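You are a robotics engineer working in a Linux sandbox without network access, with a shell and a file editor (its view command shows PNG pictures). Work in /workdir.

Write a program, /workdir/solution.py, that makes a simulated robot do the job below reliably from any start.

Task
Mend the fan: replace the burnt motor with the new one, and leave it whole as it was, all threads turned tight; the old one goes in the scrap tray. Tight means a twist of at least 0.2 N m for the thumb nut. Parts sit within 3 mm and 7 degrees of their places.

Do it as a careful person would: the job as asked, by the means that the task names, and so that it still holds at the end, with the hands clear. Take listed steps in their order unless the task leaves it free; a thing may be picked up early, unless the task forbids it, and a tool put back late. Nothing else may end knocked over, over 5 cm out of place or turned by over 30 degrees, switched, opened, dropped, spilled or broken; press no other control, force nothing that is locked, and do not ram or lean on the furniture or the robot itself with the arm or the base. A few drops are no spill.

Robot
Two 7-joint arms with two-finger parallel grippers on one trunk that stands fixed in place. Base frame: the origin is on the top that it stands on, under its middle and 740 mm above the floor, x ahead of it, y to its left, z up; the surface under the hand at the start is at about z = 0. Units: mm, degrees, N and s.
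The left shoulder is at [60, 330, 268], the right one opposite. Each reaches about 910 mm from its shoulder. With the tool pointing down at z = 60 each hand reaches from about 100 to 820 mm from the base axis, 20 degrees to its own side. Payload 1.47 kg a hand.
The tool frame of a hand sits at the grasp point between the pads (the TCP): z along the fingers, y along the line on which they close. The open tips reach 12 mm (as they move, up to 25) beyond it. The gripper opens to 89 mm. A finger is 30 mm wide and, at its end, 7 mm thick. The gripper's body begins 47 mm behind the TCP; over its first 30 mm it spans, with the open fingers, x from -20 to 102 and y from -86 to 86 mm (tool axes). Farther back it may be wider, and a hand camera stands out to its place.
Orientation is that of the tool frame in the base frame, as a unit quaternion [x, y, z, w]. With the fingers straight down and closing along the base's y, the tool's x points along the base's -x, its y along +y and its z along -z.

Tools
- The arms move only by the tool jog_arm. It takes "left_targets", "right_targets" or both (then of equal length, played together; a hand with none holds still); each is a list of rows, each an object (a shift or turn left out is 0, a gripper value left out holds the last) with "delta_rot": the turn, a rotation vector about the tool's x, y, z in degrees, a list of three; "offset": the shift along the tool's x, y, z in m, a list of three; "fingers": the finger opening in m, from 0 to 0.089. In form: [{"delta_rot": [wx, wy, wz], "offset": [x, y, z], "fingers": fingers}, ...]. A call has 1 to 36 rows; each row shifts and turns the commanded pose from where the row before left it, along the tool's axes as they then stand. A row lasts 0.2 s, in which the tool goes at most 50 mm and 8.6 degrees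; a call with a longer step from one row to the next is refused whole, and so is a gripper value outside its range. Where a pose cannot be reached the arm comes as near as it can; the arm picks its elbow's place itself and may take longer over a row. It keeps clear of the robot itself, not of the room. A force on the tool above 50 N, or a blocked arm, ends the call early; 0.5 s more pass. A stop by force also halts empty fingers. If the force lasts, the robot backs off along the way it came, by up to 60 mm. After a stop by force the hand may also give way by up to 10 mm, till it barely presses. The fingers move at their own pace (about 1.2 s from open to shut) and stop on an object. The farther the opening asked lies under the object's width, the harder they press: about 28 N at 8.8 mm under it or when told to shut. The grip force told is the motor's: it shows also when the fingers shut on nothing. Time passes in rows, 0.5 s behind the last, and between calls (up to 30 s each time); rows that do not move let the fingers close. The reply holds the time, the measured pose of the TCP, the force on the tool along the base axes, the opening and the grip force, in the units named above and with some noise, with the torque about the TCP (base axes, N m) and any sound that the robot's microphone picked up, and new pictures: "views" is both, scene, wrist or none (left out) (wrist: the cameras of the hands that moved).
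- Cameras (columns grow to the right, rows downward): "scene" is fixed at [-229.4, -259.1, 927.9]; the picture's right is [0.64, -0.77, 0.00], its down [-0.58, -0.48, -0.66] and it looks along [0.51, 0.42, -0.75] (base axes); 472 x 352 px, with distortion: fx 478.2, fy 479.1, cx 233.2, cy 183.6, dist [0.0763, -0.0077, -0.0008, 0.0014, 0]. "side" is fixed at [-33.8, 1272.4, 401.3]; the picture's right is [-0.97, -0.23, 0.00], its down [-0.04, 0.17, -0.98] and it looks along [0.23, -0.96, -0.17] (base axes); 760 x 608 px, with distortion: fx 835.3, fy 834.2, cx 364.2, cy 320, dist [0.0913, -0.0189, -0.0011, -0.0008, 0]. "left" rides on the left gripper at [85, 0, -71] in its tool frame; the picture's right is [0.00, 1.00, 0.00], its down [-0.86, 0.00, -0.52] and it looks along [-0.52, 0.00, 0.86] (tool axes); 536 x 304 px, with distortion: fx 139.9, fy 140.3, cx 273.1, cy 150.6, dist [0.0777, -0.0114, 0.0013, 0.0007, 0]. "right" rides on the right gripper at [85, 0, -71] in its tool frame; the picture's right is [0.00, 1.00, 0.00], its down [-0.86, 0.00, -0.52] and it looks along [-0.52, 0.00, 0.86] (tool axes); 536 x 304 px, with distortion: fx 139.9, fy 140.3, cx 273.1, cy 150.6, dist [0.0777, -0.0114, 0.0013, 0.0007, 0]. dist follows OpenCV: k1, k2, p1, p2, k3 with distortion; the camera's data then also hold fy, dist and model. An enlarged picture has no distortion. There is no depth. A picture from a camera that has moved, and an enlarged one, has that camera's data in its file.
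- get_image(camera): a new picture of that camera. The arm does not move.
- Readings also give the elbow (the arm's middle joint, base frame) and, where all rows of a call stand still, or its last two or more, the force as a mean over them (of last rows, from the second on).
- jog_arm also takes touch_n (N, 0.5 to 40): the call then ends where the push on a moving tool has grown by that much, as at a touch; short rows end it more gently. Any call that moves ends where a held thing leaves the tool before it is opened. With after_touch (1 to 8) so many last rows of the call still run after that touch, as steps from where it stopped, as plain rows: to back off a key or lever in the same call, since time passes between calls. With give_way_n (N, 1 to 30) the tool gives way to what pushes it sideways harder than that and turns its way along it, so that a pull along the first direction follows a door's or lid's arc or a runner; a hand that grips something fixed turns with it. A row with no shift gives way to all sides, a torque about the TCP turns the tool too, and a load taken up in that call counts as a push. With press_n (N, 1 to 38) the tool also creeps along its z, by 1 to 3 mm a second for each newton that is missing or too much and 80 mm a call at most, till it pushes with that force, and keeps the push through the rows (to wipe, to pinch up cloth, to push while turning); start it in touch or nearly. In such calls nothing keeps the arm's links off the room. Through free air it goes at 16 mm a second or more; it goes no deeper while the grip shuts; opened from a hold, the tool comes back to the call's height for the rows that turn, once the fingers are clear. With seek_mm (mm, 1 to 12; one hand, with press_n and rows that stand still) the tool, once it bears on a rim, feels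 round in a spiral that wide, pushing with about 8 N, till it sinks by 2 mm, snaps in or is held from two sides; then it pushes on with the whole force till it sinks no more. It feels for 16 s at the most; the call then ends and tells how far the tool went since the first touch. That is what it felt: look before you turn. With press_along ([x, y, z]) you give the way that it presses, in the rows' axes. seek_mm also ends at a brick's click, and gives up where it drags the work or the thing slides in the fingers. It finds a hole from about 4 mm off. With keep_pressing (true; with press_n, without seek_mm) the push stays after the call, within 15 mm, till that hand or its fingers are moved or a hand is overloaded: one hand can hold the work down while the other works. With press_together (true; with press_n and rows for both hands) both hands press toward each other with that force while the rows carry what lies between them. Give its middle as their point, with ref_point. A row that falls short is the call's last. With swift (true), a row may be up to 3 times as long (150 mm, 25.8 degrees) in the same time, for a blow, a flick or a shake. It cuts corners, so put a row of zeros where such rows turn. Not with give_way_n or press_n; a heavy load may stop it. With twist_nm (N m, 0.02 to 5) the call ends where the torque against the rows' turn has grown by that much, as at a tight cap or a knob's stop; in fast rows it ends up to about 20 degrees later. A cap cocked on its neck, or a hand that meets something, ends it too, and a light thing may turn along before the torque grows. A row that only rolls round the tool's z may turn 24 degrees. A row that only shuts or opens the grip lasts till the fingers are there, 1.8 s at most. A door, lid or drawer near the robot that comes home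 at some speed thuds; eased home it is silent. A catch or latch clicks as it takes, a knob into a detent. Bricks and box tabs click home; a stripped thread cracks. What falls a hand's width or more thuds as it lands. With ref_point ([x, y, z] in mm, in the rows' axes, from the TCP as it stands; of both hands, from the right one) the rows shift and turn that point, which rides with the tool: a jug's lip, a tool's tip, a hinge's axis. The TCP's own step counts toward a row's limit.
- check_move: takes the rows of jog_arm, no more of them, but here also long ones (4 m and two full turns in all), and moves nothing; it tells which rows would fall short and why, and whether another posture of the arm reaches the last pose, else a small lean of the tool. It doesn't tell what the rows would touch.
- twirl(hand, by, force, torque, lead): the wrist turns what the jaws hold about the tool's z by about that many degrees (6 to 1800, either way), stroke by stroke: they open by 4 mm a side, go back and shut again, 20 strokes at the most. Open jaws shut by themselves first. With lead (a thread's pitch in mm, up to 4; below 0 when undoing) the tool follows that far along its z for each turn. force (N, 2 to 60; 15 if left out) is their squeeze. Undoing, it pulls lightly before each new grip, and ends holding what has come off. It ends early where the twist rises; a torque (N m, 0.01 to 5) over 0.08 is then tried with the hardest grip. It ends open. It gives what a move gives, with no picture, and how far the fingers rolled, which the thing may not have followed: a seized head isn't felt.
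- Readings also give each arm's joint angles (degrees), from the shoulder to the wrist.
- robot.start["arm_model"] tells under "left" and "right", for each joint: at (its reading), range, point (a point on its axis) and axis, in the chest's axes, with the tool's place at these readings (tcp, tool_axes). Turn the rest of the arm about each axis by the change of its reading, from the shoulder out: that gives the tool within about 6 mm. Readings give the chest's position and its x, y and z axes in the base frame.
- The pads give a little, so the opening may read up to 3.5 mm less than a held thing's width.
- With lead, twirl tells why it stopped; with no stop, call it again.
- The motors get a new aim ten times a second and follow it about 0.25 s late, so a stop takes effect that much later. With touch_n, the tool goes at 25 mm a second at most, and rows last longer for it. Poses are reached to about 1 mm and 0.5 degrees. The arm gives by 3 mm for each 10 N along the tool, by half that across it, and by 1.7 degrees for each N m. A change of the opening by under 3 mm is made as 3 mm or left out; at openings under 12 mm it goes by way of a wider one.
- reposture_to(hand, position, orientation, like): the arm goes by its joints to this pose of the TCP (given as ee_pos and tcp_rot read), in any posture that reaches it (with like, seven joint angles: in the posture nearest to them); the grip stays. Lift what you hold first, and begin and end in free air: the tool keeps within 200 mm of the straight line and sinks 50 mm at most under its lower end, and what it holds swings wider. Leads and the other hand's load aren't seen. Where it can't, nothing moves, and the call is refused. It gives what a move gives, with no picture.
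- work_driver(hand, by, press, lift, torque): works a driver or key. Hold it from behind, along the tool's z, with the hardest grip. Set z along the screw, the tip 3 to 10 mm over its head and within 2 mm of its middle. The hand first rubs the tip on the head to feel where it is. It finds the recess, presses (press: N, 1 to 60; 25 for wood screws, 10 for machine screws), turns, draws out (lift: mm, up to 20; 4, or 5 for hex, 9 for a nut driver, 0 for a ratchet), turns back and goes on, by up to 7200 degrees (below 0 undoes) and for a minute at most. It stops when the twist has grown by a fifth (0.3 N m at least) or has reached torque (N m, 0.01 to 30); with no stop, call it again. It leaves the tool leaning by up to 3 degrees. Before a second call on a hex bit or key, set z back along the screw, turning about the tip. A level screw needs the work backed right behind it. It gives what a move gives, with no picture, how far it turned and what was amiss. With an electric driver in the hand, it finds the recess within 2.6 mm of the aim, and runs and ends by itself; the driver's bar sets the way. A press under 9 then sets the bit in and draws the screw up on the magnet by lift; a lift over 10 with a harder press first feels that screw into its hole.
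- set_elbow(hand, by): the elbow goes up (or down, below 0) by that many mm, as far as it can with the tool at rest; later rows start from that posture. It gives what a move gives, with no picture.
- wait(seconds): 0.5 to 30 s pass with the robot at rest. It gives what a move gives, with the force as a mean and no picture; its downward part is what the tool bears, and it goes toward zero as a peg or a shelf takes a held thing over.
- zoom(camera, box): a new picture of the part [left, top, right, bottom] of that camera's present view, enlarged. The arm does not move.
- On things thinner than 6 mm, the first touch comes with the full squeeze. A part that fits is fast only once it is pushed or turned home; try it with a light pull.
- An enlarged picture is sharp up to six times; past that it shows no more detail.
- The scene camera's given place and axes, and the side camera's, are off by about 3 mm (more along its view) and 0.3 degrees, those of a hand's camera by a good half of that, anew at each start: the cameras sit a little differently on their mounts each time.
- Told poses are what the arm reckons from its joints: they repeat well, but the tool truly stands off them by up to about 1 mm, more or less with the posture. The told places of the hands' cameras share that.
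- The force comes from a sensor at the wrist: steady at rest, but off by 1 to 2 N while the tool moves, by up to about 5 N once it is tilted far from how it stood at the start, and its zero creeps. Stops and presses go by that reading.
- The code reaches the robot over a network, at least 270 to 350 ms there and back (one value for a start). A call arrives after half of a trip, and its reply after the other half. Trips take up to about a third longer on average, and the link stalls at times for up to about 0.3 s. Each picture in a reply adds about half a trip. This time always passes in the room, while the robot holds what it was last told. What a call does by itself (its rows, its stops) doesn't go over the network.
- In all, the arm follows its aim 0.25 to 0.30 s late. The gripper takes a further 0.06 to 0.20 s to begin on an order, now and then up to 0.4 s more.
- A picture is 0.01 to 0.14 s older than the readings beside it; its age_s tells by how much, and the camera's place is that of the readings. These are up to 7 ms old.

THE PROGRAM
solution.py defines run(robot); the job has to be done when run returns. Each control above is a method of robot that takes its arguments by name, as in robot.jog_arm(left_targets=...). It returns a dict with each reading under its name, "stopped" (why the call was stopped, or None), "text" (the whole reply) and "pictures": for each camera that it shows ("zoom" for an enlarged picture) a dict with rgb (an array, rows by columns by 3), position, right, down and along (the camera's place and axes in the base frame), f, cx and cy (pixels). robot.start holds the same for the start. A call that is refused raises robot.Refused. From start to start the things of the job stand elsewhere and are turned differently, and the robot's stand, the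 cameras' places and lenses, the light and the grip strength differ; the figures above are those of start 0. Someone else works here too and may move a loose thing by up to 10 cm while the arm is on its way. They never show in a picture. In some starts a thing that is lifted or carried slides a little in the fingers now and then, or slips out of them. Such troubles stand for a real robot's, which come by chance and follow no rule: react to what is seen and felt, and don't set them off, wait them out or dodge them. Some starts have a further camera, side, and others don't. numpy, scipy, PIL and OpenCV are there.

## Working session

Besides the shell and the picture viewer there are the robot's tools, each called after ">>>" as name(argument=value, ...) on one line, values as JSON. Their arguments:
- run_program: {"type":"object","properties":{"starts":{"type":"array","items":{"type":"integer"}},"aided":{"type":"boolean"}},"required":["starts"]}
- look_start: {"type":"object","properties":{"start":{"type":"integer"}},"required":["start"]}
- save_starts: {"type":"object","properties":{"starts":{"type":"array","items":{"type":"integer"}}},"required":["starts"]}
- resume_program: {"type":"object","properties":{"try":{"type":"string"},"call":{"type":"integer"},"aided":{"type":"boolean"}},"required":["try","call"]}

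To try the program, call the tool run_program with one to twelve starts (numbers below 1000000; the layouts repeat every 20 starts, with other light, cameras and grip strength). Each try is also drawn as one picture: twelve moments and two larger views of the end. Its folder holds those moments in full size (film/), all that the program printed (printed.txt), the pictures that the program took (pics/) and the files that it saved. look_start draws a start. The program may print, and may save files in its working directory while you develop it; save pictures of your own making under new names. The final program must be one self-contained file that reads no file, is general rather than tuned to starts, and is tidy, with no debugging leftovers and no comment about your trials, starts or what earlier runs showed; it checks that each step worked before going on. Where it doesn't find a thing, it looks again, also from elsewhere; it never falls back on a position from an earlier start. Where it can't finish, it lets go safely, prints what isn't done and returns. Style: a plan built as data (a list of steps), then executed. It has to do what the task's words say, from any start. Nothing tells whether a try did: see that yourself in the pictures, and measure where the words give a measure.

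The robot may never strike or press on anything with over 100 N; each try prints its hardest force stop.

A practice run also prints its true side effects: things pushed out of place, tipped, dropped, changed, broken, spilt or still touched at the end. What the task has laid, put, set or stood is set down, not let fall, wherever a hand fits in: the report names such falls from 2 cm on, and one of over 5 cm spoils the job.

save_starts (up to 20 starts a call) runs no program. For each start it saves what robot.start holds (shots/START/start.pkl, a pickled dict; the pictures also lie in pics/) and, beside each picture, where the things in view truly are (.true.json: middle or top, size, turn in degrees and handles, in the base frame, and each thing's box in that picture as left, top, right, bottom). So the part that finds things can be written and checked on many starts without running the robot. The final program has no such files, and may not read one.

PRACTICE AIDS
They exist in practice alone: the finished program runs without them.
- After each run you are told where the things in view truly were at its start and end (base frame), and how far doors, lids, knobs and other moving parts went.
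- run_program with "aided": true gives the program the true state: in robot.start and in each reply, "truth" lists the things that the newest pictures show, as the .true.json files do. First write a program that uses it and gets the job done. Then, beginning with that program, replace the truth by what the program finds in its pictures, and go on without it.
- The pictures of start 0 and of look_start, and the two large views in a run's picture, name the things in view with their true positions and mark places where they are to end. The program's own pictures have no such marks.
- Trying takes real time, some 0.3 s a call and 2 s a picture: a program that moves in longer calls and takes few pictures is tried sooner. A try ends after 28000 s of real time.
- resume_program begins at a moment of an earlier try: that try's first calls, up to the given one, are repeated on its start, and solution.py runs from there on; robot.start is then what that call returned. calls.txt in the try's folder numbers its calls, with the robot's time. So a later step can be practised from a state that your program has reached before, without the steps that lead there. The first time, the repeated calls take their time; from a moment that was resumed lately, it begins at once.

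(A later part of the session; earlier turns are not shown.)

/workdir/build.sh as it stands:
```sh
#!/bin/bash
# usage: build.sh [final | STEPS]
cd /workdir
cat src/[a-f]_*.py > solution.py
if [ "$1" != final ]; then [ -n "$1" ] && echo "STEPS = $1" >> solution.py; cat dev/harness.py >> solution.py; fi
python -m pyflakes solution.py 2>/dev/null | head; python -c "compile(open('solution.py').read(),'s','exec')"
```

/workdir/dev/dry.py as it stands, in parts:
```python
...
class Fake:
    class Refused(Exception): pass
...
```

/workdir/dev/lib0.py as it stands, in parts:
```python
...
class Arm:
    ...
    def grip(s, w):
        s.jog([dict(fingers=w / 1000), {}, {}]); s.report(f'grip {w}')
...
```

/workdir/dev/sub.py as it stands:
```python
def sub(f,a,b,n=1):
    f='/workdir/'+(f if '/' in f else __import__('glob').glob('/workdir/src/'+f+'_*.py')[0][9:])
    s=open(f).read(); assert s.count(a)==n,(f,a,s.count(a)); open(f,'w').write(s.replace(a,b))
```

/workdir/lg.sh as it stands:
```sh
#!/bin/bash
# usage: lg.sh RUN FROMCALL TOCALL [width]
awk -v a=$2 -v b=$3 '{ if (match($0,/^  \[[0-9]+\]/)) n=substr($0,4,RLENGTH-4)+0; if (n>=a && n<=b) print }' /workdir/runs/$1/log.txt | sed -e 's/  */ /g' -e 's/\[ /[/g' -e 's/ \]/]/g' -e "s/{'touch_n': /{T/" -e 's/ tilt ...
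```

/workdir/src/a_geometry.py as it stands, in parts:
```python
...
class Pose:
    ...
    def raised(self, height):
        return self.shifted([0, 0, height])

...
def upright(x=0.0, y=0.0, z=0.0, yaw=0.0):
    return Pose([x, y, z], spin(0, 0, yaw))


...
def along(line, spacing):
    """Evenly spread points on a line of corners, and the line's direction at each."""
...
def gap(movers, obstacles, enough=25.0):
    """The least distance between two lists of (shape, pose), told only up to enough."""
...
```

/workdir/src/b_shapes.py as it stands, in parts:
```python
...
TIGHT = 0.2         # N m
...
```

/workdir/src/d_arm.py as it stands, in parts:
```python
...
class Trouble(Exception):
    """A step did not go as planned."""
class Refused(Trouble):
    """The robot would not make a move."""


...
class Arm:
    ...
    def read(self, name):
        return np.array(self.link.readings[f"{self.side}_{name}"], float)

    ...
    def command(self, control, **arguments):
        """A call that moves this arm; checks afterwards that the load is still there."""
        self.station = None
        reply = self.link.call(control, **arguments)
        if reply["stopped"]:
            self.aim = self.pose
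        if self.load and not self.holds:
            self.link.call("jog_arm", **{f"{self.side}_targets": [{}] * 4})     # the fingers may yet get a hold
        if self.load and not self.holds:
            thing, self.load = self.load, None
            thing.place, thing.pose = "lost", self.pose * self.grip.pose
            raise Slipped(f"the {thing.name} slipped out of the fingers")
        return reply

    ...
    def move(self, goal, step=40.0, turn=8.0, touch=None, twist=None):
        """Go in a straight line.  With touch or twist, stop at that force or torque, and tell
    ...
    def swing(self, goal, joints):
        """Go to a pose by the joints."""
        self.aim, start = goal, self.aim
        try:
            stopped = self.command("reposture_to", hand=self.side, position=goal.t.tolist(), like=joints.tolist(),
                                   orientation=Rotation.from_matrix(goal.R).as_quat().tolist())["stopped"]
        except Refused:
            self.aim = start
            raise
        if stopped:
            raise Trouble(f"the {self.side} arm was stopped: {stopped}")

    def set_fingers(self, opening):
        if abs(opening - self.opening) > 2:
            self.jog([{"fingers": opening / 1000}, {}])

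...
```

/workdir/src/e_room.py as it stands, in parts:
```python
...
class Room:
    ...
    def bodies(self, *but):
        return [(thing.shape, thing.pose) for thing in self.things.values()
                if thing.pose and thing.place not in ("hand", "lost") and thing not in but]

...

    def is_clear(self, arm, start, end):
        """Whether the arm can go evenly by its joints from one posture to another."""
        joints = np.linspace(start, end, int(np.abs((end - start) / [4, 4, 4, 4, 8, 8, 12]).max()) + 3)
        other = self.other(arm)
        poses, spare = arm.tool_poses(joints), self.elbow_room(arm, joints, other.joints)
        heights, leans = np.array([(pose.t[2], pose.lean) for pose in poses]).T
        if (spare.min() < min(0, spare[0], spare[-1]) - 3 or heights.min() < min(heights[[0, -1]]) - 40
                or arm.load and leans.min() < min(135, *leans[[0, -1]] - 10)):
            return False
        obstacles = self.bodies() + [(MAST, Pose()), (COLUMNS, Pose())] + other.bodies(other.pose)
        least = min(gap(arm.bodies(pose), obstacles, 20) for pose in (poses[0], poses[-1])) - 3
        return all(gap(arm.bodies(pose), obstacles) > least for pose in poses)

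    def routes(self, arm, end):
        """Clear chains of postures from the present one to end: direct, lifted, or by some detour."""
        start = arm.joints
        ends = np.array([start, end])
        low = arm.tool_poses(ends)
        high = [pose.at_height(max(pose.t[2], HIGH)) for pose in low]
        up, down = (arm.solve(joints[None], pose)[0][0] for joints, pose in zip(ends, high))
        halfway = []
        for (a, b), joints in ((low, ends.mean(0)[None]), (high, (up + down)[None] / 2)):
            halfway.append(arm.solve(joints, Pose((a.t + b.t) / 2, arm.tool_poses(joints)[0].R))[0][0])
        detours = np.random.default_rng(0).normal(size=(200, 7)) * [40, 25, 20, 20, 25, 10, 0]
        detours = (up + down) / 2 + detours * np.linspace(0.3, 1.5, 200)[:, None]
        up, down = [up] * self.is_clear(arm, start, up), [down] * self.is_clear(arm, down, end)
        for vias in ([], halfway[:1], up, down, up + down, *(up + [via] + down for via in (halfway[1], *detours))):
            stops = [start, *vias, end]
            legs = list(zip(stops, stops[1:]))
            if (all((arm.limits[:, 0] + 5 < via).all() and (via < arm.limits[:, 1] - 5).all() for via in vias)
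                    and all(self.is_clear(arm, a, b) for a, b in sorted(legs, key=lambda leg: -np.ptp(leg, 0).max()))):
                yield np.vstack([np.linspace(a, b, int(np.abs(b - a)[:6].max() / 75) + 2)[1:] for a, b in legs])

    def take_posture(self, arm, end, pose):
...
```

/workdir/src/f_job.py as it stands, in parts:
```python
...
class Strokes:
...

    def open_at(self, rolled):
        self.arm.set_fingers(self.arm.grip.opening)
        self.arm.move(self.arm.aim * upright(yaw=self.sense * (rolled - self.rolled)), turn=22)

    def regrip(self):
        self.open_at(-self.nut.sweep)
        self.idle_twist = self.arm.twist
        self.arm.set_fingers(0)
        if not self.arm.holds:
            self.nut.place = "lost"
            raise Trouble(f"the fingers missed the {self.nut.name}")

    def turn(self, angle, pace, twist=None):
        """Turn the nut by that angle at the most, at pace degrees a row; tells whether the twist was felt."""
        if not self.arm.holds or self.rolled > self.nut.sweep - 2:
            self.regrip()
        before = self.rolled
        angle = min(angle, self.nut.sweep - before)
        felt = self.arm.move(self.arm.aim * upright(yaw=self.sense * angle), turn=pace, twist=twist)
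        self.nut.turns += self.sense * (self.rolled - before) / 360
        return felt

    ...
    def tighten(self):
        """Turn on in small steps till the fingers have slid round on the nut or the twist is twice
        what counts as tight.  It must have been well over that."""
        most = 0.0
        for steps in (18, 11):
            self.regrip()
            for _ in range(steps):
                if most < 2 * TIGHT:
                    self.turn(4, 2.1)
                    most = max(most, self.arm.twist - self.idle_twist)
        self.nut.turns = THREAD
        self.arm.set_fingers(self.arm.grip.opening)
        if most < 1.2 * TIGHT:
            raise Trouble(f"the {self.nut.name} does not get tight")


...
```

View /workdir/runs/033_start14/film.png

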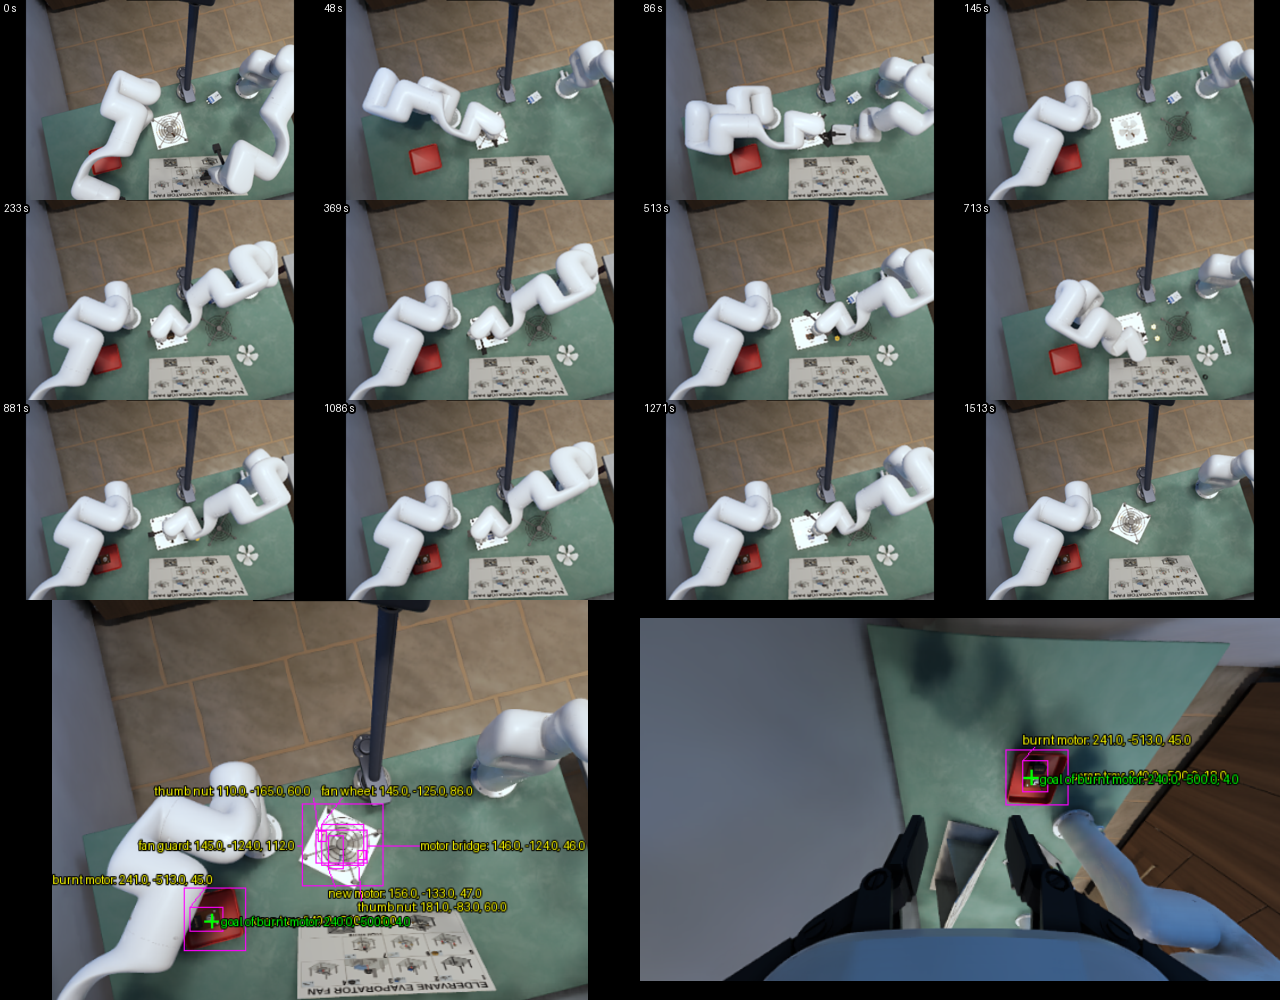

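```bash
cd /workdir && cat > /tmp/p3.py <<'EOF'
exec(open('/workdir/dev/sub.py').read())
sub('e','''    def is_clear(self, arm, start, end):
        """Whether the arm can go evenly by its joints from one posture to another."""
        joints = np.linspace(start, end, int(np.abs((end - start) / [4, 4, 4, 4, 8, 8, 12]).max()) + 3)
        other = self.other(arm)
''','''    def is_clear(self, arm, start, end, ends):
        """Whether the arm can go evenly by its joints from one posture to another.  Next to one of
        the ends of its whole route, the way may be as tight as it is there."""
        joints = np.linspace(start, end, int(np.abs((end - start) / [4, 4, 4, 4, 8, 8, 12]).max()) + 3)
        other, given = self.other(arm), [k for k in (0, -1) if np.allclose(joints[k], ends[k])]
''')
sub('e','''spare.min() < min(0, spare[0], spare[-1]) - 3 or''','''spare.min() < spare[given].min(initial=0) - 3 or''')
sub('e','''        least = min(gap(arm.bodies(pose), obstacles, 20) for pose in (poses[0], poses[-1])) - 3
''','''        least = min((gap(arm.bodies(poses[k]), obstacles, 20) for k in given), default=20) - 3
''')
sub('e','''self.is_clear(arm, start, up), [down] * self.is_clear(arm, down, end)''','''self.is_clear(arm, start, up, ends), [down] * self.is_clear(arm, down, end, ends)''')
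sub('e','''            legs = list(zip(stops, stops[1:]))
            if (all((arm.limits[:, 0] + 5 < via).all() and (via < arm.limits[:, 1] - 5).all() for via in vias)
                    and all(self.is_clear(arm, a, b) for a, b in sorted(legs, key=lambda leg: -np.ptp(leg, 0).max()))):
''','''            legs = list(zip(stops, stops[1:]))
            longest_first = sorted(legs, key=lambda leg: -np.ptp(leg, 0).max())
            if (all((arm.limits[:, 0] + 5 < via).all() and (via < arm.limits[:, 1] - 5).all() for via in vias)
                    and all(self.is_clear(arm, a, b, ends) for a, b in longest_first)):
''')
sub('d','''        """Go to a pose by the joints."""
        self.aim, start = goal, self.aim
        try:
            stopped = self.command("reposture_to", hand=self.side, position=goal.t.tolist(), like=joints.tolist(),
                                   orientation=Rotation.from_matrix(goal.R).as_quat().tolist())["stopped"]
        except Refused:
            self.aim = start
            raise
        if stopped:
            raise Trouble(f"the {self.side} arm was stopped: {stopped}")
''','''        """Go to a pose by the joints.  If something is in the way, come back."""
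        for pose, like in ((goal, joints), (self.pose, self.joints)):
            if not self.command("reposture_to", hand=self.side, position=pose.t.tolist(), like=like.tolist(),
                                orientation=Rotation.from_matrix(pose.R).as_quat().tolist())["stopped"]:
                self.aim = pose
                break
        if self.aim is not goal:
            raise Refused(f"something is in the {self.side} arm's way")
''')
sub('d','''            thing, self.load = self.load, None
''','''            thing, self.load, self.aim = self.load, None, self.pose
''')
sub('d','''    """The robot would not make a move."""''','''    """The robot would not make a move, or had to take it back."""''')
sub('f','''    def open_at(self, rolled):
        self.arm.set_fingers(self.arm.grip.opening)
        self.arm.move(self.arm.aim * upright(yaw=self.sense * (rolled - self.rolled)), turn=22)

    def regrip(self):
        self.open_at(-self.nut.sweep)
        self.idle_twist = self.arm.twist
        self.arm.set_fingers(0)
        if not self.arm.holds:
            self.nut.place = "lost"
            raise Trouble(f"the fingers missed the {self.nut.name}")
''','''    def open_at(self, rolled):
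        self.arm.set_fingers(self.arm.grip.opening)
        self.arm.move(self.arm.aim * upright(yaw=self.sense * (rolled - self.rolled)), turn=22)

    def regrip(self, bear_down=0.0):
        """Take the nut anew, and press on it with that force so that the fan does not turn along."""
        arm, give = self.arm, bear_down * self.arm.GIVE[2]
        self.open_at(-self.nut.sweep)
        if give:
            arm.move(arm.aim.raised(give))
        self.idle_twist = arm.twist
        arm.set_fingers(0)
        if not arm.holds:
            self.nut.place = "lost"
            raise Trouble(f"the fingers missed the {self.nut.name}")
        if give:
            arm.move(arm.aim.raised(-give), step=1.5)
''')
sub('f','''                self.regrip()
                self.turn(40, 2)
''','''                self.regrip(bear_down=12)
                self.turn(40, 2)
''')
sub('f','''        """Turn on in small steps till the fingers have slid round on the nut or the twist is twice
        what counts as tight.  It must have been well over that."""
        most = 0.0
        for steps in (18, 11):
            self.regrip()
            for _ in range(steps):
                if most < 2 * TIGHT:
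                    self.turn(4, 2.1)
                    most = max(most, self.arm.twist - self.idle_twist)
''','''        """Turn on in small steps till the twist is half as much again as what counts as tight, or the
        fingers have slid round on the nut.  It must have been well over what counts."""
        most = 0.0
        for step in range(36):
            if step % 9 == 0:
                self.regrip(bear_down=12)
            self.turn(4, 2.1)
            most = max(most, self.arm.twist - self.idle_twist)
            if most > 1.5 * TIGHT:
                break
''')
EOF
python /tmp/p3.py; ./build.sh; (timeout 280 python dev/dry.py 1 5 2 > /tmp/a.txt 2>&1 & timeout 280 python dev/dry.py 14 0 18 > /tmp/b.txt 2>&1; wait); cat /tmp/a.txt /tmp/b.txt; grep "^==" runs/033_start14/log.txt; ./lg.sh 033_start14 340 372 170; grep -c . runs/033_start14/log.txt; grep "REFUSED\|leant\|LIKE" runs/033_start14/log.txt | cut -c1-200
```

```text
1 yf=160 motor=[193. 294.] sim=1415 cpu=30 hold:r(45,-79,105,55) guar:l(320,460) whee:r(173,-23) burn:r firs:r(362,-170) seco:r(425,-191) brid:r(404,-275) grom:r(509,-170) burn:r(240,-200) [new motor cost 40 right mk False w 70 lean 20] [new motor cost 10 right mk False w 70 lean 0] new:r grom:r brid:r firs:r seco:r whee:r guar:l []
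5 yf=160 motor=[181. 423.] sim=1365 cpu=28 hold:r(45,-79,105,55) guar:l(362,376) whee:r(173,-23) burn:r firs:r(278,19) seco:r(278,-44) brid:r(383,-275) grom:r(488,-254) burn:r(218,-200) [new motor cost 41 left mk False w 70 lean 20] [new motor cost 19 left mk False w 70 lean 0] new:l grom:r brid:r firs:r seco:r whee:r guar:l []
2 yf=10 motor=[ 31. 150.] sim=1373 cpu=26 hold:l(45,79,-105,55) guar:r(425,-275) whee:r(152,187) burn:r firs:r(236,-149) seco:r(173,-128) brid:r(404,-422) grom:r(299,-212) burn:l(218,-350) [new motor cost 32 right mk False w 46 lean 0] new:r grom:l brid:r firs:l seco:l whee:r guar:r []
14 yf=-140 motor=[ 67. 151.] sim=1365 cpu=21 hold:l(45,79,-105,55) guar:r(215,61) whee:l(341,208) burn:l firs:l(446,187) seco:l(215,-275) brid:l(530,208) grom:l(446,250) burn:r(240,-500) [new motor cost 16 right mk False w 70 lean 0] new:r grom:l brid:l firs:l seco:l whee:l guar:l []
0 yf=110 motor=[317. 295.] sim=1278 cpu=20 hold:r(45,-79,105,55) guar:l(320,460) whee:r(194,-65) burn:r firs:r(320,103) seco:r(320,19) brid:r(341,-107) grom:r(320,166) burn:r(240,-250) [new motor cost 11 right mk False w 70 lean 0] new:r grom:r brid:r firs:r seco:r whee:r guar:l []
18 yf=10 motor=[ 50. 224.] sim=1271 cpu=19 hold:l(49,85,-120,63) guar:r(236,208) whee:r(299,-149) burn:r firs:r(320,19) seco:r(341,-44) brid:r(404,-359) grom:r(320,82) burn:r(240,-350) [new motor cost 27 right mk False w 46 lean 20] new:r grom:r brid:r firs:r seco:r whee:r guar:r []
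== survey ['leaflet', 'tray', 'frame', 'new motor'] call 0 real 0 cpu 1
== calibrate ['frame'] call 10 real 15 cpu 2
== take_off ['guard'] call 29 real 47 cpu 5
== note_yaw ['wheel'] call 74 real 169 cpu 9
== take_off ['wheel'] call 77 real 175 cpu 10
== note_layout ['burnt motor', 'bridge', 'first nut', 'second nut'] call 104 real 229 cpu 12
== unscrew ['first nut'] call 107 real 233 cpu 13
== unscrew ['second nut'] call 188 real 548 cpu 20
== take_off ['bridge'] call 268 real 831 cpu 23
== take_off ['grommet'] call 291 real 870 cpu 24
== scrap ['burnt motor'] call 315 real 909 cpu 26
== put_in ['new motor'] call 341 real 963 cpu 31
== put_in ['grommet'] call 372 real 1006 cpu 33
== put_in ['bridge'] call 399 real 1057 cpu 34
== screw_on ['first nut'] call 428 real 1106 cpu 36
== screw_on ['second nut'] call 533 real 1456 cpu 38
== put_in ['wheel'] call 669 real 1900 cpu 43
== snap_on ['guard'] call 701 real 1960 cpu 45
== clear_hands [] call 747 real 2088 cpu 48
 [340] t=743 r jog_6 p=[240.7 -521.3 205.7] y-90 l19.9 F=[0.7 0.2 0.1] T=0.05 w=57.6 g=0.1 j=[-54 -26 -2 144 10 78 31] 
 fit confirm #341 burnt motor s=0.86 like=0.00 [239.5 -498.4 4.] y-90.0 d=[-0.6 0.4 -0.] [0. 0. -0.1] ERR [-1.5 0.6 0.] 0.0
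== put_in ['new motor'] call 341 real 963 cpu 31
 grip new motor cost 22.0 left makeshift False short 0.0 tool [76.3 128.1 36.7] y110.3 l160.0
 [342] t=746 r repo p=[310.9 -559.8 246.5] y-84 l25.3 F=[1. -0.1 -0.3] T=0.09 w=57.6 g=0.1 j=[-1 -18 -48 126 7 82 38] 
 [343] t=749 r repo p=[372.8 -603.8 270.6] y-87 l18.7 F=[0.8 0. -0.6] T=0.06 w=57.6 g=0.1 j=[49 -9 -91 108 3 86 44] 
 [344] t=751 r repo {'LIKE': [100, 0, -137, 90, 0, 90, 50]} p=[437.5 -612.8 391.9] y-87 l0.2 F=[0.7 0.2 0.] T=0.02 w=57.6 g=0.2 j=[86 0 -123 90 0 90 50] 
 [345] t=753 l repo p=[75.9 128.8 204.4] y-70 l19.8 F=[0. 0.1 -1.7] T=-0.01 w=36.8 g=0.0 j=[30 -50 42 149 26 94 -19] 
 [346] t=755 l jog_2 [0.058] p=[76.1 128.5 204.6] y-70 l19.8 F=[-0.1 -0.2 -1.6] T=0.00 w=58.0 g=0.0 j=[30 -50 42 149 26 94 -19] 
 fit confirm #348 new motor s=0.87 like=0.64 [68.3 151.3 0.] y-70.3 d=[-0.4 2.6 0.] [0. 0. -0.5] ERR [0.9 0. 0.] 0.7
 [349] t=757 l jog_3 p=[75.6 131.2 124.7] y-70 l20.1 F=[-0.1 -0.3 -1.7] T=-0.02 w=58.0 g=0.0 j=[29 -45 52 158 32 80 -19] 
 fit confirm #350 new motor s=0.86 like=0.70 [68.1 151.7 0.] y-70.2 d=[-0.2 0.5 0.] [0. 0. 0.] ERR [0.6 0.5 0.] 0.8
 [351] t=759 l jog_1 p=[76. 131.3 111.2] y-70 l20.1 F=[-0.2 -0.2 -1.4] T=-0.01 w=58.0 g=0.0 j=[29 -44 53 160 33 76 -19] 
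 [352] t=764 l jog_19 {T6} p=[75.6 131.3 36.8] y-70 l20.0 F=[-0.2 -0.2 -1.6] T=-0.02 w=58.0 g=0.0 j=[20 -29 70 164 38 56 -18] 
 [353] t=765 l jog_1 p=[75.7 131.2 36.9] y-70 l20.0 F=[0. -0.1 -1.9] T=-0.01 w=58.0 g=0.0 j=[20 -29 70 164 38 56 -18] 
 [354] t=766 l jog_2 [0.0] p=[75.7 131.1 36.9] y-70 l19.9 F=[-0.7 -0.4 -1.8] T=0.00 w=46.0 g=27.4 j=[20 -29 69 164 38 56 -18] 
 [355] t=770 l jog_12 {T12} p=[75.5 131.4 81.5] y-70 l19.9 F=[-0.1 -0.3 -4.7] T=-0.02 w=46.0 g=27.4 j=[27 -39 58 162 36 69 -19] 
 [356] t=772 l jog_7 p=[75.3 132. 205.] y-70 l19.9 F=[-0.1 -0.3 -4.7] T=-0.02 w=46.0 g=27.2 j=[30 -51 42 150 26 95 -20] 
 [357] t=775 l repo p=[202.8 -142.8 204.2] y-0 l19.7 F=[-0.4 0.1 -4.3] T=0.01 w=46.0 g=27.4 j=[65 12 0 106 19 71 58] 
 fit confirm #358 frame s=0.94 like=0.88 [181.5 -141.9 0.] y0.1 d=[1.1 0.4 0.] [0. 0. 0.] ERR [0.5 0.1 0.] 0.1
 fit check_grip #359 new motor s=0.76 like=0.15 [180.4 -142.6 168.3] y-0.4 l0.3 d=[-1. -0. -0.8] [-0.1 0.6 -0.3] ERR [0.4 -0.6 0.3] -0.4
 fit check_grip #359 new motor s=0.77 like=0.15 [180.3 -142.7 168.5] y-0.4 l0.9 d=[-1.2 -0. -0.9] [-0.1 1.2 -0.3] ERR [0.3 -0.7 0.5] -0.4
 [361] t=778 l jog_4 p=[203.5 -141.5 65.] y-0 l19.7 F=[0.1 -0.3 -4.5] T=-0.01 w=46.0 g=27.7 j=[64 23 2 115 22 52 51] 
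 [362] t=782 l jog_14 {T4} p=[203.1 -142.3 43.] y-0 l19.8 F=[-0.8 0. -4.] T=-0.01 w=46.0 g=27.8 j=[64 26 3 115 22 50 50] @14 TOUCH 
 [363] t=783 l jog_1 p=[203.1 -142.5 43.] y-0 l19.9 F=[-0.8 1.1 -0.1] T=0.03 w=46.0 g=27.1 j=[64 26 3 115 23 50 50] 
 [364] t=784 l jog_1 p=[203.2 -142.4 43.] y-0 l20.0 F=[-0.6 -0.2 1.9] T=-0.02 w=46.0 g=27.9 j=[64 26 3 115 23 50 50] 
 [365] t=785 l jog_1 p=[203.2 -142.4 42.9] y-0 l20.0 F=[-1.9 1. 4.3] T=-0.01 w=46.0 g=27.2 j=[64 26 3 115 23 50 50] 
 [366] t=786 l jog_1 p=[203.2 -142.4 42.9] y-0 l20.0 F=[-1. -2.2 0.7] T=0.04 w=46.0 g=27.7 j=[64 26 3 115 23 50 50] 
 [367] t=787 l jog_1 p=[202.9 -141.4 42.9] y-0 l20.0 F=[-0.5 -2.3 -3.1] T=0.05 w=46.0 g=27.6 j=[64 26 3 115 23 49 50] 
 [368] t=789 l jog_2 [0.058] p=[202.9 -141.4 42.8] y-0 l20.0 F=[-0.2 -0.1 -1.7] T=0.00 w=57.6 g=0.0 j=[64 26 3 115 23 49 50] 
 [369] t=792 l jog_12 {T12} p=[202.6 -141.8 88.5] y-0 l19.9 F=[0. -0.2 -2.] T=-0.02 w=57.6 g=0.1 j=[64 21 2 114 21 55 52] 
 [370] t=794 l jog_6 p=[202.9 -141.3 204.6] y-0 l19.9 F=[-0.1 0.2 -1.5] T=0.01 w=57.6 g=0.1 j=[63 12 3 107 19 71 58] 
 fit confirm #371 frame s=0.94 like=0.88 [182. -141.8 0.] y0.1 d=[0.5 0. 0.] [0. 0. 0.] ERR [1. 0.2 0.] 0.1
 fit sits #372 new motor s=0.87 like=0.00 [181.7 -141.6 6.4] y-0.1 d=[-0.3 0.3 0.3] [-0. 0.2 -0.2] ERR [0.7 -0.6 0.4] -0.1
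 fit sits #372 new motor s=0.86 like=0.00 [182.3 -141.5 8.] y-0.1 l0.5 d=[0.3 0.3 -3.1] [-0. 0.5 -0.2] ERR [1.3 -0.5 2.] -0.1
== put_in ['grommet'] call 372 real 1006 cpu 33
 grip grommet cost 10.8 left makeshift False short 0.0 tool [510.3 180.9 26.9] y0.0 l180.0
787
  [13] t=20 r repo {'LIKE': [100, 0, -137, 90, 0, 90, 50]} p=[ 437.  -612.9  391.5] y-87 l0.1 F=[ 0.  -0.1 -0.1] T=0.01 w=88.8 g=0.0 j=[  81    0 -117   90    0   90   50]  
  [15] t=25 l repo {'LIKE': [75, 4, 0, 112, 0, 64, 75]} p=[ 183.5 -142.8  229.7] y-0 l0.3 F=[0.1 0.  0. ] T=0.00 w=88.8 g=0.1 j=[ 62   4  14 112  -1  64  76]  
  [18] t=30 l repo {'LIKE': [75, 4, 0, 112, 0, 64, -105]} p=[ 183.2 -142.2  229.7] y180 l0.1 F=[ 0.2 -0.1  0.2] T=0.00 w=88.8 g=0.1 j=[  66    4    9  113   -1   64 -104]  
  [21] t=35 l repo {'LIKE': [86, -29, -38, 124, -20, 80, -8]} p=[357.2 109.5 311.1] y-63 l1.6 F=[ 0.4 -0.3  0.1] T=0.01 w=88.8 g=0.0 j=[ 82 -28 -36 124 -18  79 -10]  
  [22] t=37 l repo {'LIKE': [100, 0, -104, 90, 0, 90, 50]} p=[530.4 360.6 392.8] y54 l0.3 F=[ 0.   0.  -0.3] T=0.00 w=88.8 g=0.0 j=[ 88   0 -92  90   0  90  50]  
  [30] t=53 r repo {'LIKE': [55, -47, 1, 130, 1, 98, 146]} p=[ 179.7 -139.5  380.4] y-90 l0.3 F=[ 0.9  0.2 -0.2] T=0.00 w=88.8 g=0.1 j=[ 52 -48   3 130   2  98 144]  
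  [31] t=54 r repo {'LIKE': [72, -38, -37, 118, 1, 92, 122]} p=[ 322.8 -160.   393.9] y-83 l22.9 F=[ 0.2  0.3 -0.2] T=0.02 w=88.8 g=0.1 j=[ 67 -36 -34 118   4  92 119]  
  [32] t=56 r repo {'LIKE': [89, -29, -75, 106, 1, 87, 98]} p=[ 470.  -247.6  334. ] y-83 l29.4 F=[ 0.3  0.2 -0.7] T=0.04 w=88.8 g=0.0 j=[ 88 -26 -76 106   4  87  95]  
  [33] t=59 r repo {'LIKE': [100, 0, -137, 90, 0, 90, 50]} p=[ 436.9 -612.5  392. ] y-87 l0.2 F=[ 0.7  0.3 -0.4] T=0.01 w=88.8 g=0.1 j=[  86    0 -123   90    0   90   50]  
  [46] t=84 r repo {'LIKE': [59, -47, -52, 125, -18, 106, 48]} p=[ 309.2 -374.1  298.3] y-27 l24.7 F=[ 0.2  0.  -0.5] T=0.01 w=88.8 g=0.1 j=[ 55 -44 -50 126 -16 105  44]  
  [47] t=86 r repo {'LIKE': [88, -57, -25, 160, -21, 76, 49]} p=[ 181.6 -138.5  204.6] y30 l0.2 F=[ 0.6  0.2 -0.2] T=0.01 w=88.8 g=0.2 j=[ 84 -56 -22 160 -19  74  46]  
  [62] t=114 l repo {'LIKE': [100, 0, -104, 90, 0, 90, 50]} p=[529.7 362.6 391.3] y54 l0.1 F=[-0.3  1.  -0.5] T=0.00 w=0.0 g=20.3 j=[ 84  -2 -86  90  -1  90  51]  
  [80] t=146 r repo {'LIKE': [100, 0, -137, 90, 0, 90, 50]} p=[ 437.  -613.1  391.6] y-87 l0.2 F=[ 0.5  0.1 -0.6] T=0.00 w=44.4 g=0.2 j=[  86    0 -122   90    0   90   50]  
  [81] t=148 l repo {'LIKE': [80, 2, -43, 103, 0, 75, 99]} p=[456.3  41.1 305. ] y63 l1.7 F=[-0.1 -0.1 -0.6] T=0.01 w=0.0 g=20.2 j=[ 83   2 -48 102   0  75  98]  
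  [105] t=191 l repo {'LIKE': [76, 4, 0, 116, 0, 60, 76]} p=[ 181.1 -140.4  204.7] y-0 l0.2 F=[ 0.   0.  -0.6] T=0.00 w=29.6 g=0.1 j=[ 63   4  12 116  -1  60  76]  
  [177] t=382 l repo {'LIKE': [60, -13, 0, 135, 0, 58, 150]} p=[257.1  -7.6 204.7] y90 l0.2 F=[-0.5 -0.2 -1.5] T=0.00 w=24.0 g=27.8 j=[ 63 -14  -3 135  -1  58 150]  
  [189] t=402 l repo {'LIKE': [79, -5, -5, 127, -1, 59, 14]} p=[180.  -88.2 204.7] y-60 l0.4 F=[ 0.2 -0.6 -0.7] T=0.00 w=36.8 g=0.1 j=[ 72  -5   2 126   0  59  14]  
  [257] t=586 l repo {'LIKE': [68, -19, 0, 140, 0, 59, 143]} p=[194.2  -8.3 205. ] y75 l0.1 F=[-0.1 -0.6 -1.9] T=-0.02 w=24.0 g=28.1 j=[ 65 -19   3 140   1  59 142]  
  [269] t=607 l repo {'LIKE': [76, 5, 0, 115, 0, 60, -14]} p=[ 180.2 -142.3  204.7] y-90 l0.2 F=[ 0.2 -0.7 -1.3] T=-0.01 w=36.8 g=0.1 j=[ 69   5   7 115  -1  60 -14]  
  [304] t=674 l repo {'LIKE': [18, 0, 0, 92, 0, 88, 63]} p=[509.4 181.1 379.7] y45 l0.1 F=[ 0.  -0.5 -1.7] T=-0.01 w=24.8 g=27.9 j=[ 42   0 -24  92   0  88  63]  
  [305] t=675 l repo {'LIKE': [18, 2, 0, 119, 0, 59, 63]} p=[508.7 180.9 204.8] y45 l0.1 F=[-0.1 -0.3 -1.5] T=-0.01 w=24.8 g=27.9 j=[ 41   2 -23 119   1  59  63]  
  [316] t=697 l repo {'LIKE': [69, 1, -62, 104, 0, 75, 56]} p=[540.6 267.4 302.4] y49 l0.8 F=[ 0.1 -0.5 -1.9] T=0.00 w=36.8 g=0.1 j=[ 32   0 -25 104   0  74  57]  
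  [317] t=700 l repo {'LIKE': [100, 0, -104, 90, 0, 90, 50]} p=[530.4 361.4 391.9] y54 l0.2 F=[ 0.1 -0.6 -1.6] T=-0.01 w=36.8 g=0.0 j=[ 26   0 -30  90   0  90  50]  
  [344] t=751 r repo {'LIKE': [100, 0, -137, 90, 0, 90, 50]} p=[ 437.5 -612.8  391.9] y-87 l0.2 F=[0.7 0.2 0. ] T=0.02 w=57.6 g=0.2 j=[  86    0 -123   90    0   90   50]  
  [373] t=798 l repo {'LIKE': [18, 0, 0, 92, 0, 88, 63]} p=[511.  183.1 380.8] y45 l0.1 F=[-0.2 -0.1 -1.7] T=0.00 w=57.6 g=0.0 j=[ 36   0 -18  91   0  88  63]  
  [374] t=799 l repo {'LIKE': [18, 2, 0, 118, 0, 59, 63]} p=[510.1 180.5 204.8] y45 l0.3 F=[-0.3 -0.1 -1.5] T=-0.01 w=57.6 g=0.1 j=[ 35   2 -17 118   1  60  63]  
  [387] t=822 l repo {'LIKE': [76, 5, 0, 115, 0, 60, -104]} p=[ 182.2 -141.5  204.9] y-180 l0.1 F=[-0.4 -0.1 -1.5] T=0.00 w=14.0 g=28.2 j=[  70    4    6  116   -1   60 -104]  
  [413] t=867 l repo {'LIKE': [76, 5, 0, 115, 0, 60, -14]} p=[ 182.1 -140.7  204.7] y-90 l0.2 F=[-0.7 -0.3 -2.1] T=0.00 w=34.0 g=27.4 j=[ 63   4  12 116  -1  60 -13]  
  [545] t=1144 l repo {'LIKE': [79, -5, -5, 127, -1, 59, 14]} p=[182.1 -86.8 205.2] y-60 l0.1 F=[-0.3 -0.7 -1.6] T=0.02 w=24.0 g=27.6 j=[ 75  -5  -1 127   0  59  14]  
  [641] t=1358 l repo {'LIKE': [79, -5, -5, 127, -1, 58, -27]} p=[181.9 -85.8 204.9] y-101 l0.1 F=[-1.2  0.2 -1.2] T=0.02 w=36.8 g=0.0 j=[ 71  -5   2 127   0  58 -28]  
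  [682] t=1421 l repo {'LIKE': [79, 0, 0, 120, 0, 59, 110]} p=[ 147.  -126.3  205. ] y30 l0.3 F=[-0.6  0.  -1.5] T=0.02 w=18.0 g=27.8 j=[ 70   0  10 120   0  59 110]  
  [714] t=1468 l repo {'LIKE': [79, 0, 0, 121, 0, 59, 8]} p=[ 145.7 -126.3  205. ] y-71 l0.1 F=[-0.9  0.3 -1.8] T=0.02 w=31.6 g=28.4 j=[ 72   0   7 120   0  59   8]  
  [748] t=1510 l repo {'LIKE': [85, 0, -47, 105, 0, 75, 29]} p=[439.1  37.4 298.3] y-9 l0.0 F=[-0.7  0.2 -1.5] T=0.02 w=44.4 g=0.1 j=[ 47   0  -9 105   0  75  29]  
  [749] t=1513 l repo {'LIKE': [100, 0, -104, 90, 0, 90, 50]} p=[529.6 361.8 391.8] y54 l0.0 F=[-0.6  0.8 -1.6] T=0.03 w=44.4 g=0.1 j=[ 24   0 -27  90   0  90  50]  
```

```bash
cd /workdir && cat dev/slips.py; python dev/slips.py 029 | cut -c1-200; python dev/slips.py 021 | cut -c1-200; python dev/slips.py 019 | cut -c1-200; grep -H "slipped" runs/0*/printed.txt | cut -c1-160
```

```text
import re,sys,glob
for f in sorted(glob.glob(f'runs/{sys.argv[1]}_start*/log.txt')):
    step=''; last={}; n=0; held={}
    out=[]
    for l in open(f):
        if l.startswith('=='): step=l[3:].split(' call')[0]
        m=re.match(r'\s+\[(\d+)\] t=(\d+) (\w) (\S+) (.*?)p=\[(.*?)\].* w=([\d.]+) g=([\d.]+)',l)
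        if not m: continue
        c,t,s,what,opt,p,w,g=m.groups(); w=float(w); g=float(g)
        if '[0.0]' in opt: held[s]=(w,int(t),p) if w>5 else None; continue
        if re.search(r'\[0\.\d+\]',opt): held[s]=None; continue
        if held.get(s) and (g<22 or abs(w-held[s][0])>1.5 or 'thud' in l):
            out.append(f"   {step} [{c}] {what} dt={int(t)-held[s][1]} p={' '.join(p.split())} from {' '.join(held[s][2].split())} w={held[s][0]}->{w} g={g} {'thud' if 'thud' in l else ''}")
            held[s]=(w,)+held[s][1:] if w>3 else None
    print(f, c); print('\n'.join(out[:14]))
runs/029_start0/log.txt 862
   put_in ['grommet'] [401] jog_34 dt=18 p=182. 112. 65. from 299.7 -114.9 27.2 w=13.5->24.7 g=27.9 
runs/029_start1/log.txt 381

runs/029_start11/log.txt 516

runs/029_start13/log.txt 428

runs/029_start14/log.txt 910
   take_off ['grommet'] [329] jog_21 dt=5 p=181. -140.5 114.9 from 181. -140.7 64.9 w=24.8->24.8 g=11.2 
   put_in ['grommet'] [423] jog_34 dt=23 p=179.6 -141.2 65.5 from 214.8 -281.4 27.5 w=14.0->24.8 g=27.6 
runs/029_start18/log.txt 572
   scrap ['burnt motor'] [359] jog_5 dt=2 p=203.2 6.5 53.3 from 203.5 6.9 42.6 w=45.9->45.9 g=1.0 
runs/029_start19/log.txt 488
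   put_in ['grommet'] [426] jog_34 dt=17 p=178.3 -40.6 71.2 from 236.6 107.5 27.6 w=13.6->24.8 g=27.9 
   screw_on ['first nut'] [480] jog_9 dt=5 p=152.8 -184.1 205.4 from 153.3 -184.4 30.6 w=24.0->0.0 g=14.9 thud
runs/029_start2/log.txt 637
   unscrew ['second nut'] [286] jog_15 dt=3 p=179.6 65.8 100.1 from 179.4 65.2 88.9 w=24.9->0.0 g=17.4 
   put_in ['grommet'] [460] jog_34 dt=17 p=178.7 11.2 70.4 from 257.2 -194.7 27.2 w=13.7->24.9 g=28.0 
runs/029_start3/log.txt 819
   put_in ['grommet'] [423] jog_34 dt=22 p=177.8 -39.1 69.7 from 445.9 280. 27. w=14.4->24.2 g=27.8 
runs/029_start5/log.txt 438

runs/029_start7/log.txt 506
   unscrew ['first nut'] [181] jog_5 dt=7 p=179.7 8.7 205.5 from 179.9 8.7 89.1 w=24.5->23.5 g=0.6 thud
   unscrew ['first nut'] [189] jog_1 dt=12 p=179.8 8.6 205.2 from 179.9 8.7 89.1 w=23.5->0.0 g=22.5 
   put_in ['grommet'] [472] jog_9 dt=5 p=506.9 319.7 205. from 507.8 320. 27.2 w=13.7->15.1 g=16.7 
   put_in ['grommet'] [478] jog_34 dt=18 p=180.6 63.5 78.4 from 507.8 320. 27.2 w=15.1->18.5 g=27.9 
   put_in ['grommet'] [503] jog_2 dt=84 p=182.5 62.9 77.4 from 507.8 320. 27.2 w=18.5->4.1 g=25.6 
runs/029_start9/log.txt 807
   put_in ['grommet'] [410] jog_34 dt=20 p=179.2 68.8 65.3 from 362.3 -34.3 27.3 w=14.0->24.7 g=27.9 
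runs/021_start0/log.txt 507

runs/021_start1/log.txt 65

runs/021_start14/log.txt 116

runs/021_start16/log.txt 453

runs/021_start17/log.txt 563

runs/021_start18/log.txt 245

runs/021_start19/log.txt 124

runs/021_start2/log.txt 236

runs/021_start5/log.txt 60

runs/021_start9/log.txt 640

runs/019_start0/log.txt 4

runs/019_start1/log.txt 4

runs/019_start14/log.txt 4

runs/019_start16/log.txt 4

runs/019_start17/log.txt 4

runs/019_start19/log.txt 4

runs/019_start2/log.txt 4

runs/019_start5/log.txt 4

runs/021_start16/printed.txt:Beginning a step again: the grommet slipped out of the fingers
runs/021_start16/printed.txt:Beginning a step again: the grommet slipped out of the fingers
runs/021_start17/printed.txt:Beginning a step again: the grommet slipped out of the fingers
runs/021_start17/printed.txt:Beginning a step again: the grommet slipped out of the fingers
runs/029_start18/printed.txt:Beginning a step again: the burnt motor slipped out of the fingers
runs/029_start19/printed.txt:Beginning a step again: the first nut slipped out of the fingers
runs/029_start2/printed.txt:Beginning a step again: the second nut slipped out of the fingers
runs/029_start7/printed.txt:Beginning a step again: the first nut slipped out of the fingers
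runs/029_start7/printed.txt:Beginning a step again: the grommet slipped out of the fingers
```

```bash
cd /workdir && cat > dev/mkdrops.py <<'EOF'
"""Practice only: append to solution.py a table of deliberate let-gos, to exercise the recovery code."""
import pickle,sys,numpy as np
N1,N2='first nut','second nut'
STEP={'guard':('take_off','snap_on'),'wheel':('take_off','put_in'),N1:('unscrew','screw_on'),N2:('unscrew','screw_on'),'bridge':('take_off','put_in'),'grommet':('take_off','put_in'),'burnt motor':('scrap',),'new motor':(0,'put_in')}
T=eval(open(sys.argv[1]).read())
tab=[(np.array(pickle.load(open(f'/workdir/shots/{n}/start.pkl','rb'))['left_ee_pos']).tolist(),{(p,STEP[p][k]):(h,0,0) for p,k,h in d}) for n,d in T.items()]
open('/workdir/solution.py','a').write(f"\n_TAB = {tab!r}\ndef DROPS(job): return next((dict(d) for p, d in _TAB if np.linalg.norm(job.arms[0].pose.t - p) < 2), {{}})\n")
EOF
cat > dev/drops1.txt <<'EOF'
{0:[('guard',0,30),(N1,1,150),('bridge',1,100)],
1:[('wheel',0,60),('new motor',1,60),(N2,1,60)],
2:[(N1,0,90),('grommet',1,150),('guard',1,120)],
3:[('bridge',0,40),('wheel',1,130),(N1,1,100)],
5:[('grommet',0,60),(N2,1,170),('guard',1,50)],
7:[('burnt motor',0,50),('wheel',1,60),('grommet',1,60)],
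9:[(N2,0,40),('bridge',1,160),('new motor',1,150)],
10:[('guard',0,5),('wheel',0,15),('burnt motor',0,120)],
11:[(N1,0,15),(N2,0,100),('bridge',0,90)],
17:[('grommet',0,10),('burnt motor',0,10),(N1,1,30)],
19:[('wheel',0,80),(N1,0,60),('guard',1,170)]}
EOF
./build.sh && python dev/mkdrops.py dev/drops1.txt && python -m pyflakes solution.py; tail -c 400 solution.py; cp -r src dev/src_034
```

```text
f'): (90, 0, 0)}), ([368.6, 133.0, 304.4], {('grommet', 'take_off'): (10, 0, 0), ('burnt motor', 'scrap'): (10, 0, 0), ('first nut', 'screw_on'): (30, 0, 0)}), ([390.1, 32.8, 321.8], {('wheel', 'take_off'): (80, 0, 0), ('first nut', 'unscrew'): (60, 0, 0), ('guard', 'snap_on'): (170, 0, 0)})]
def DROPS(job): return next((dict(d) for p, d in _TAB if np.linalg.norm(job.arms[0].pose.t - p) < 2), {})
python3.13: No module named pyflakes
```

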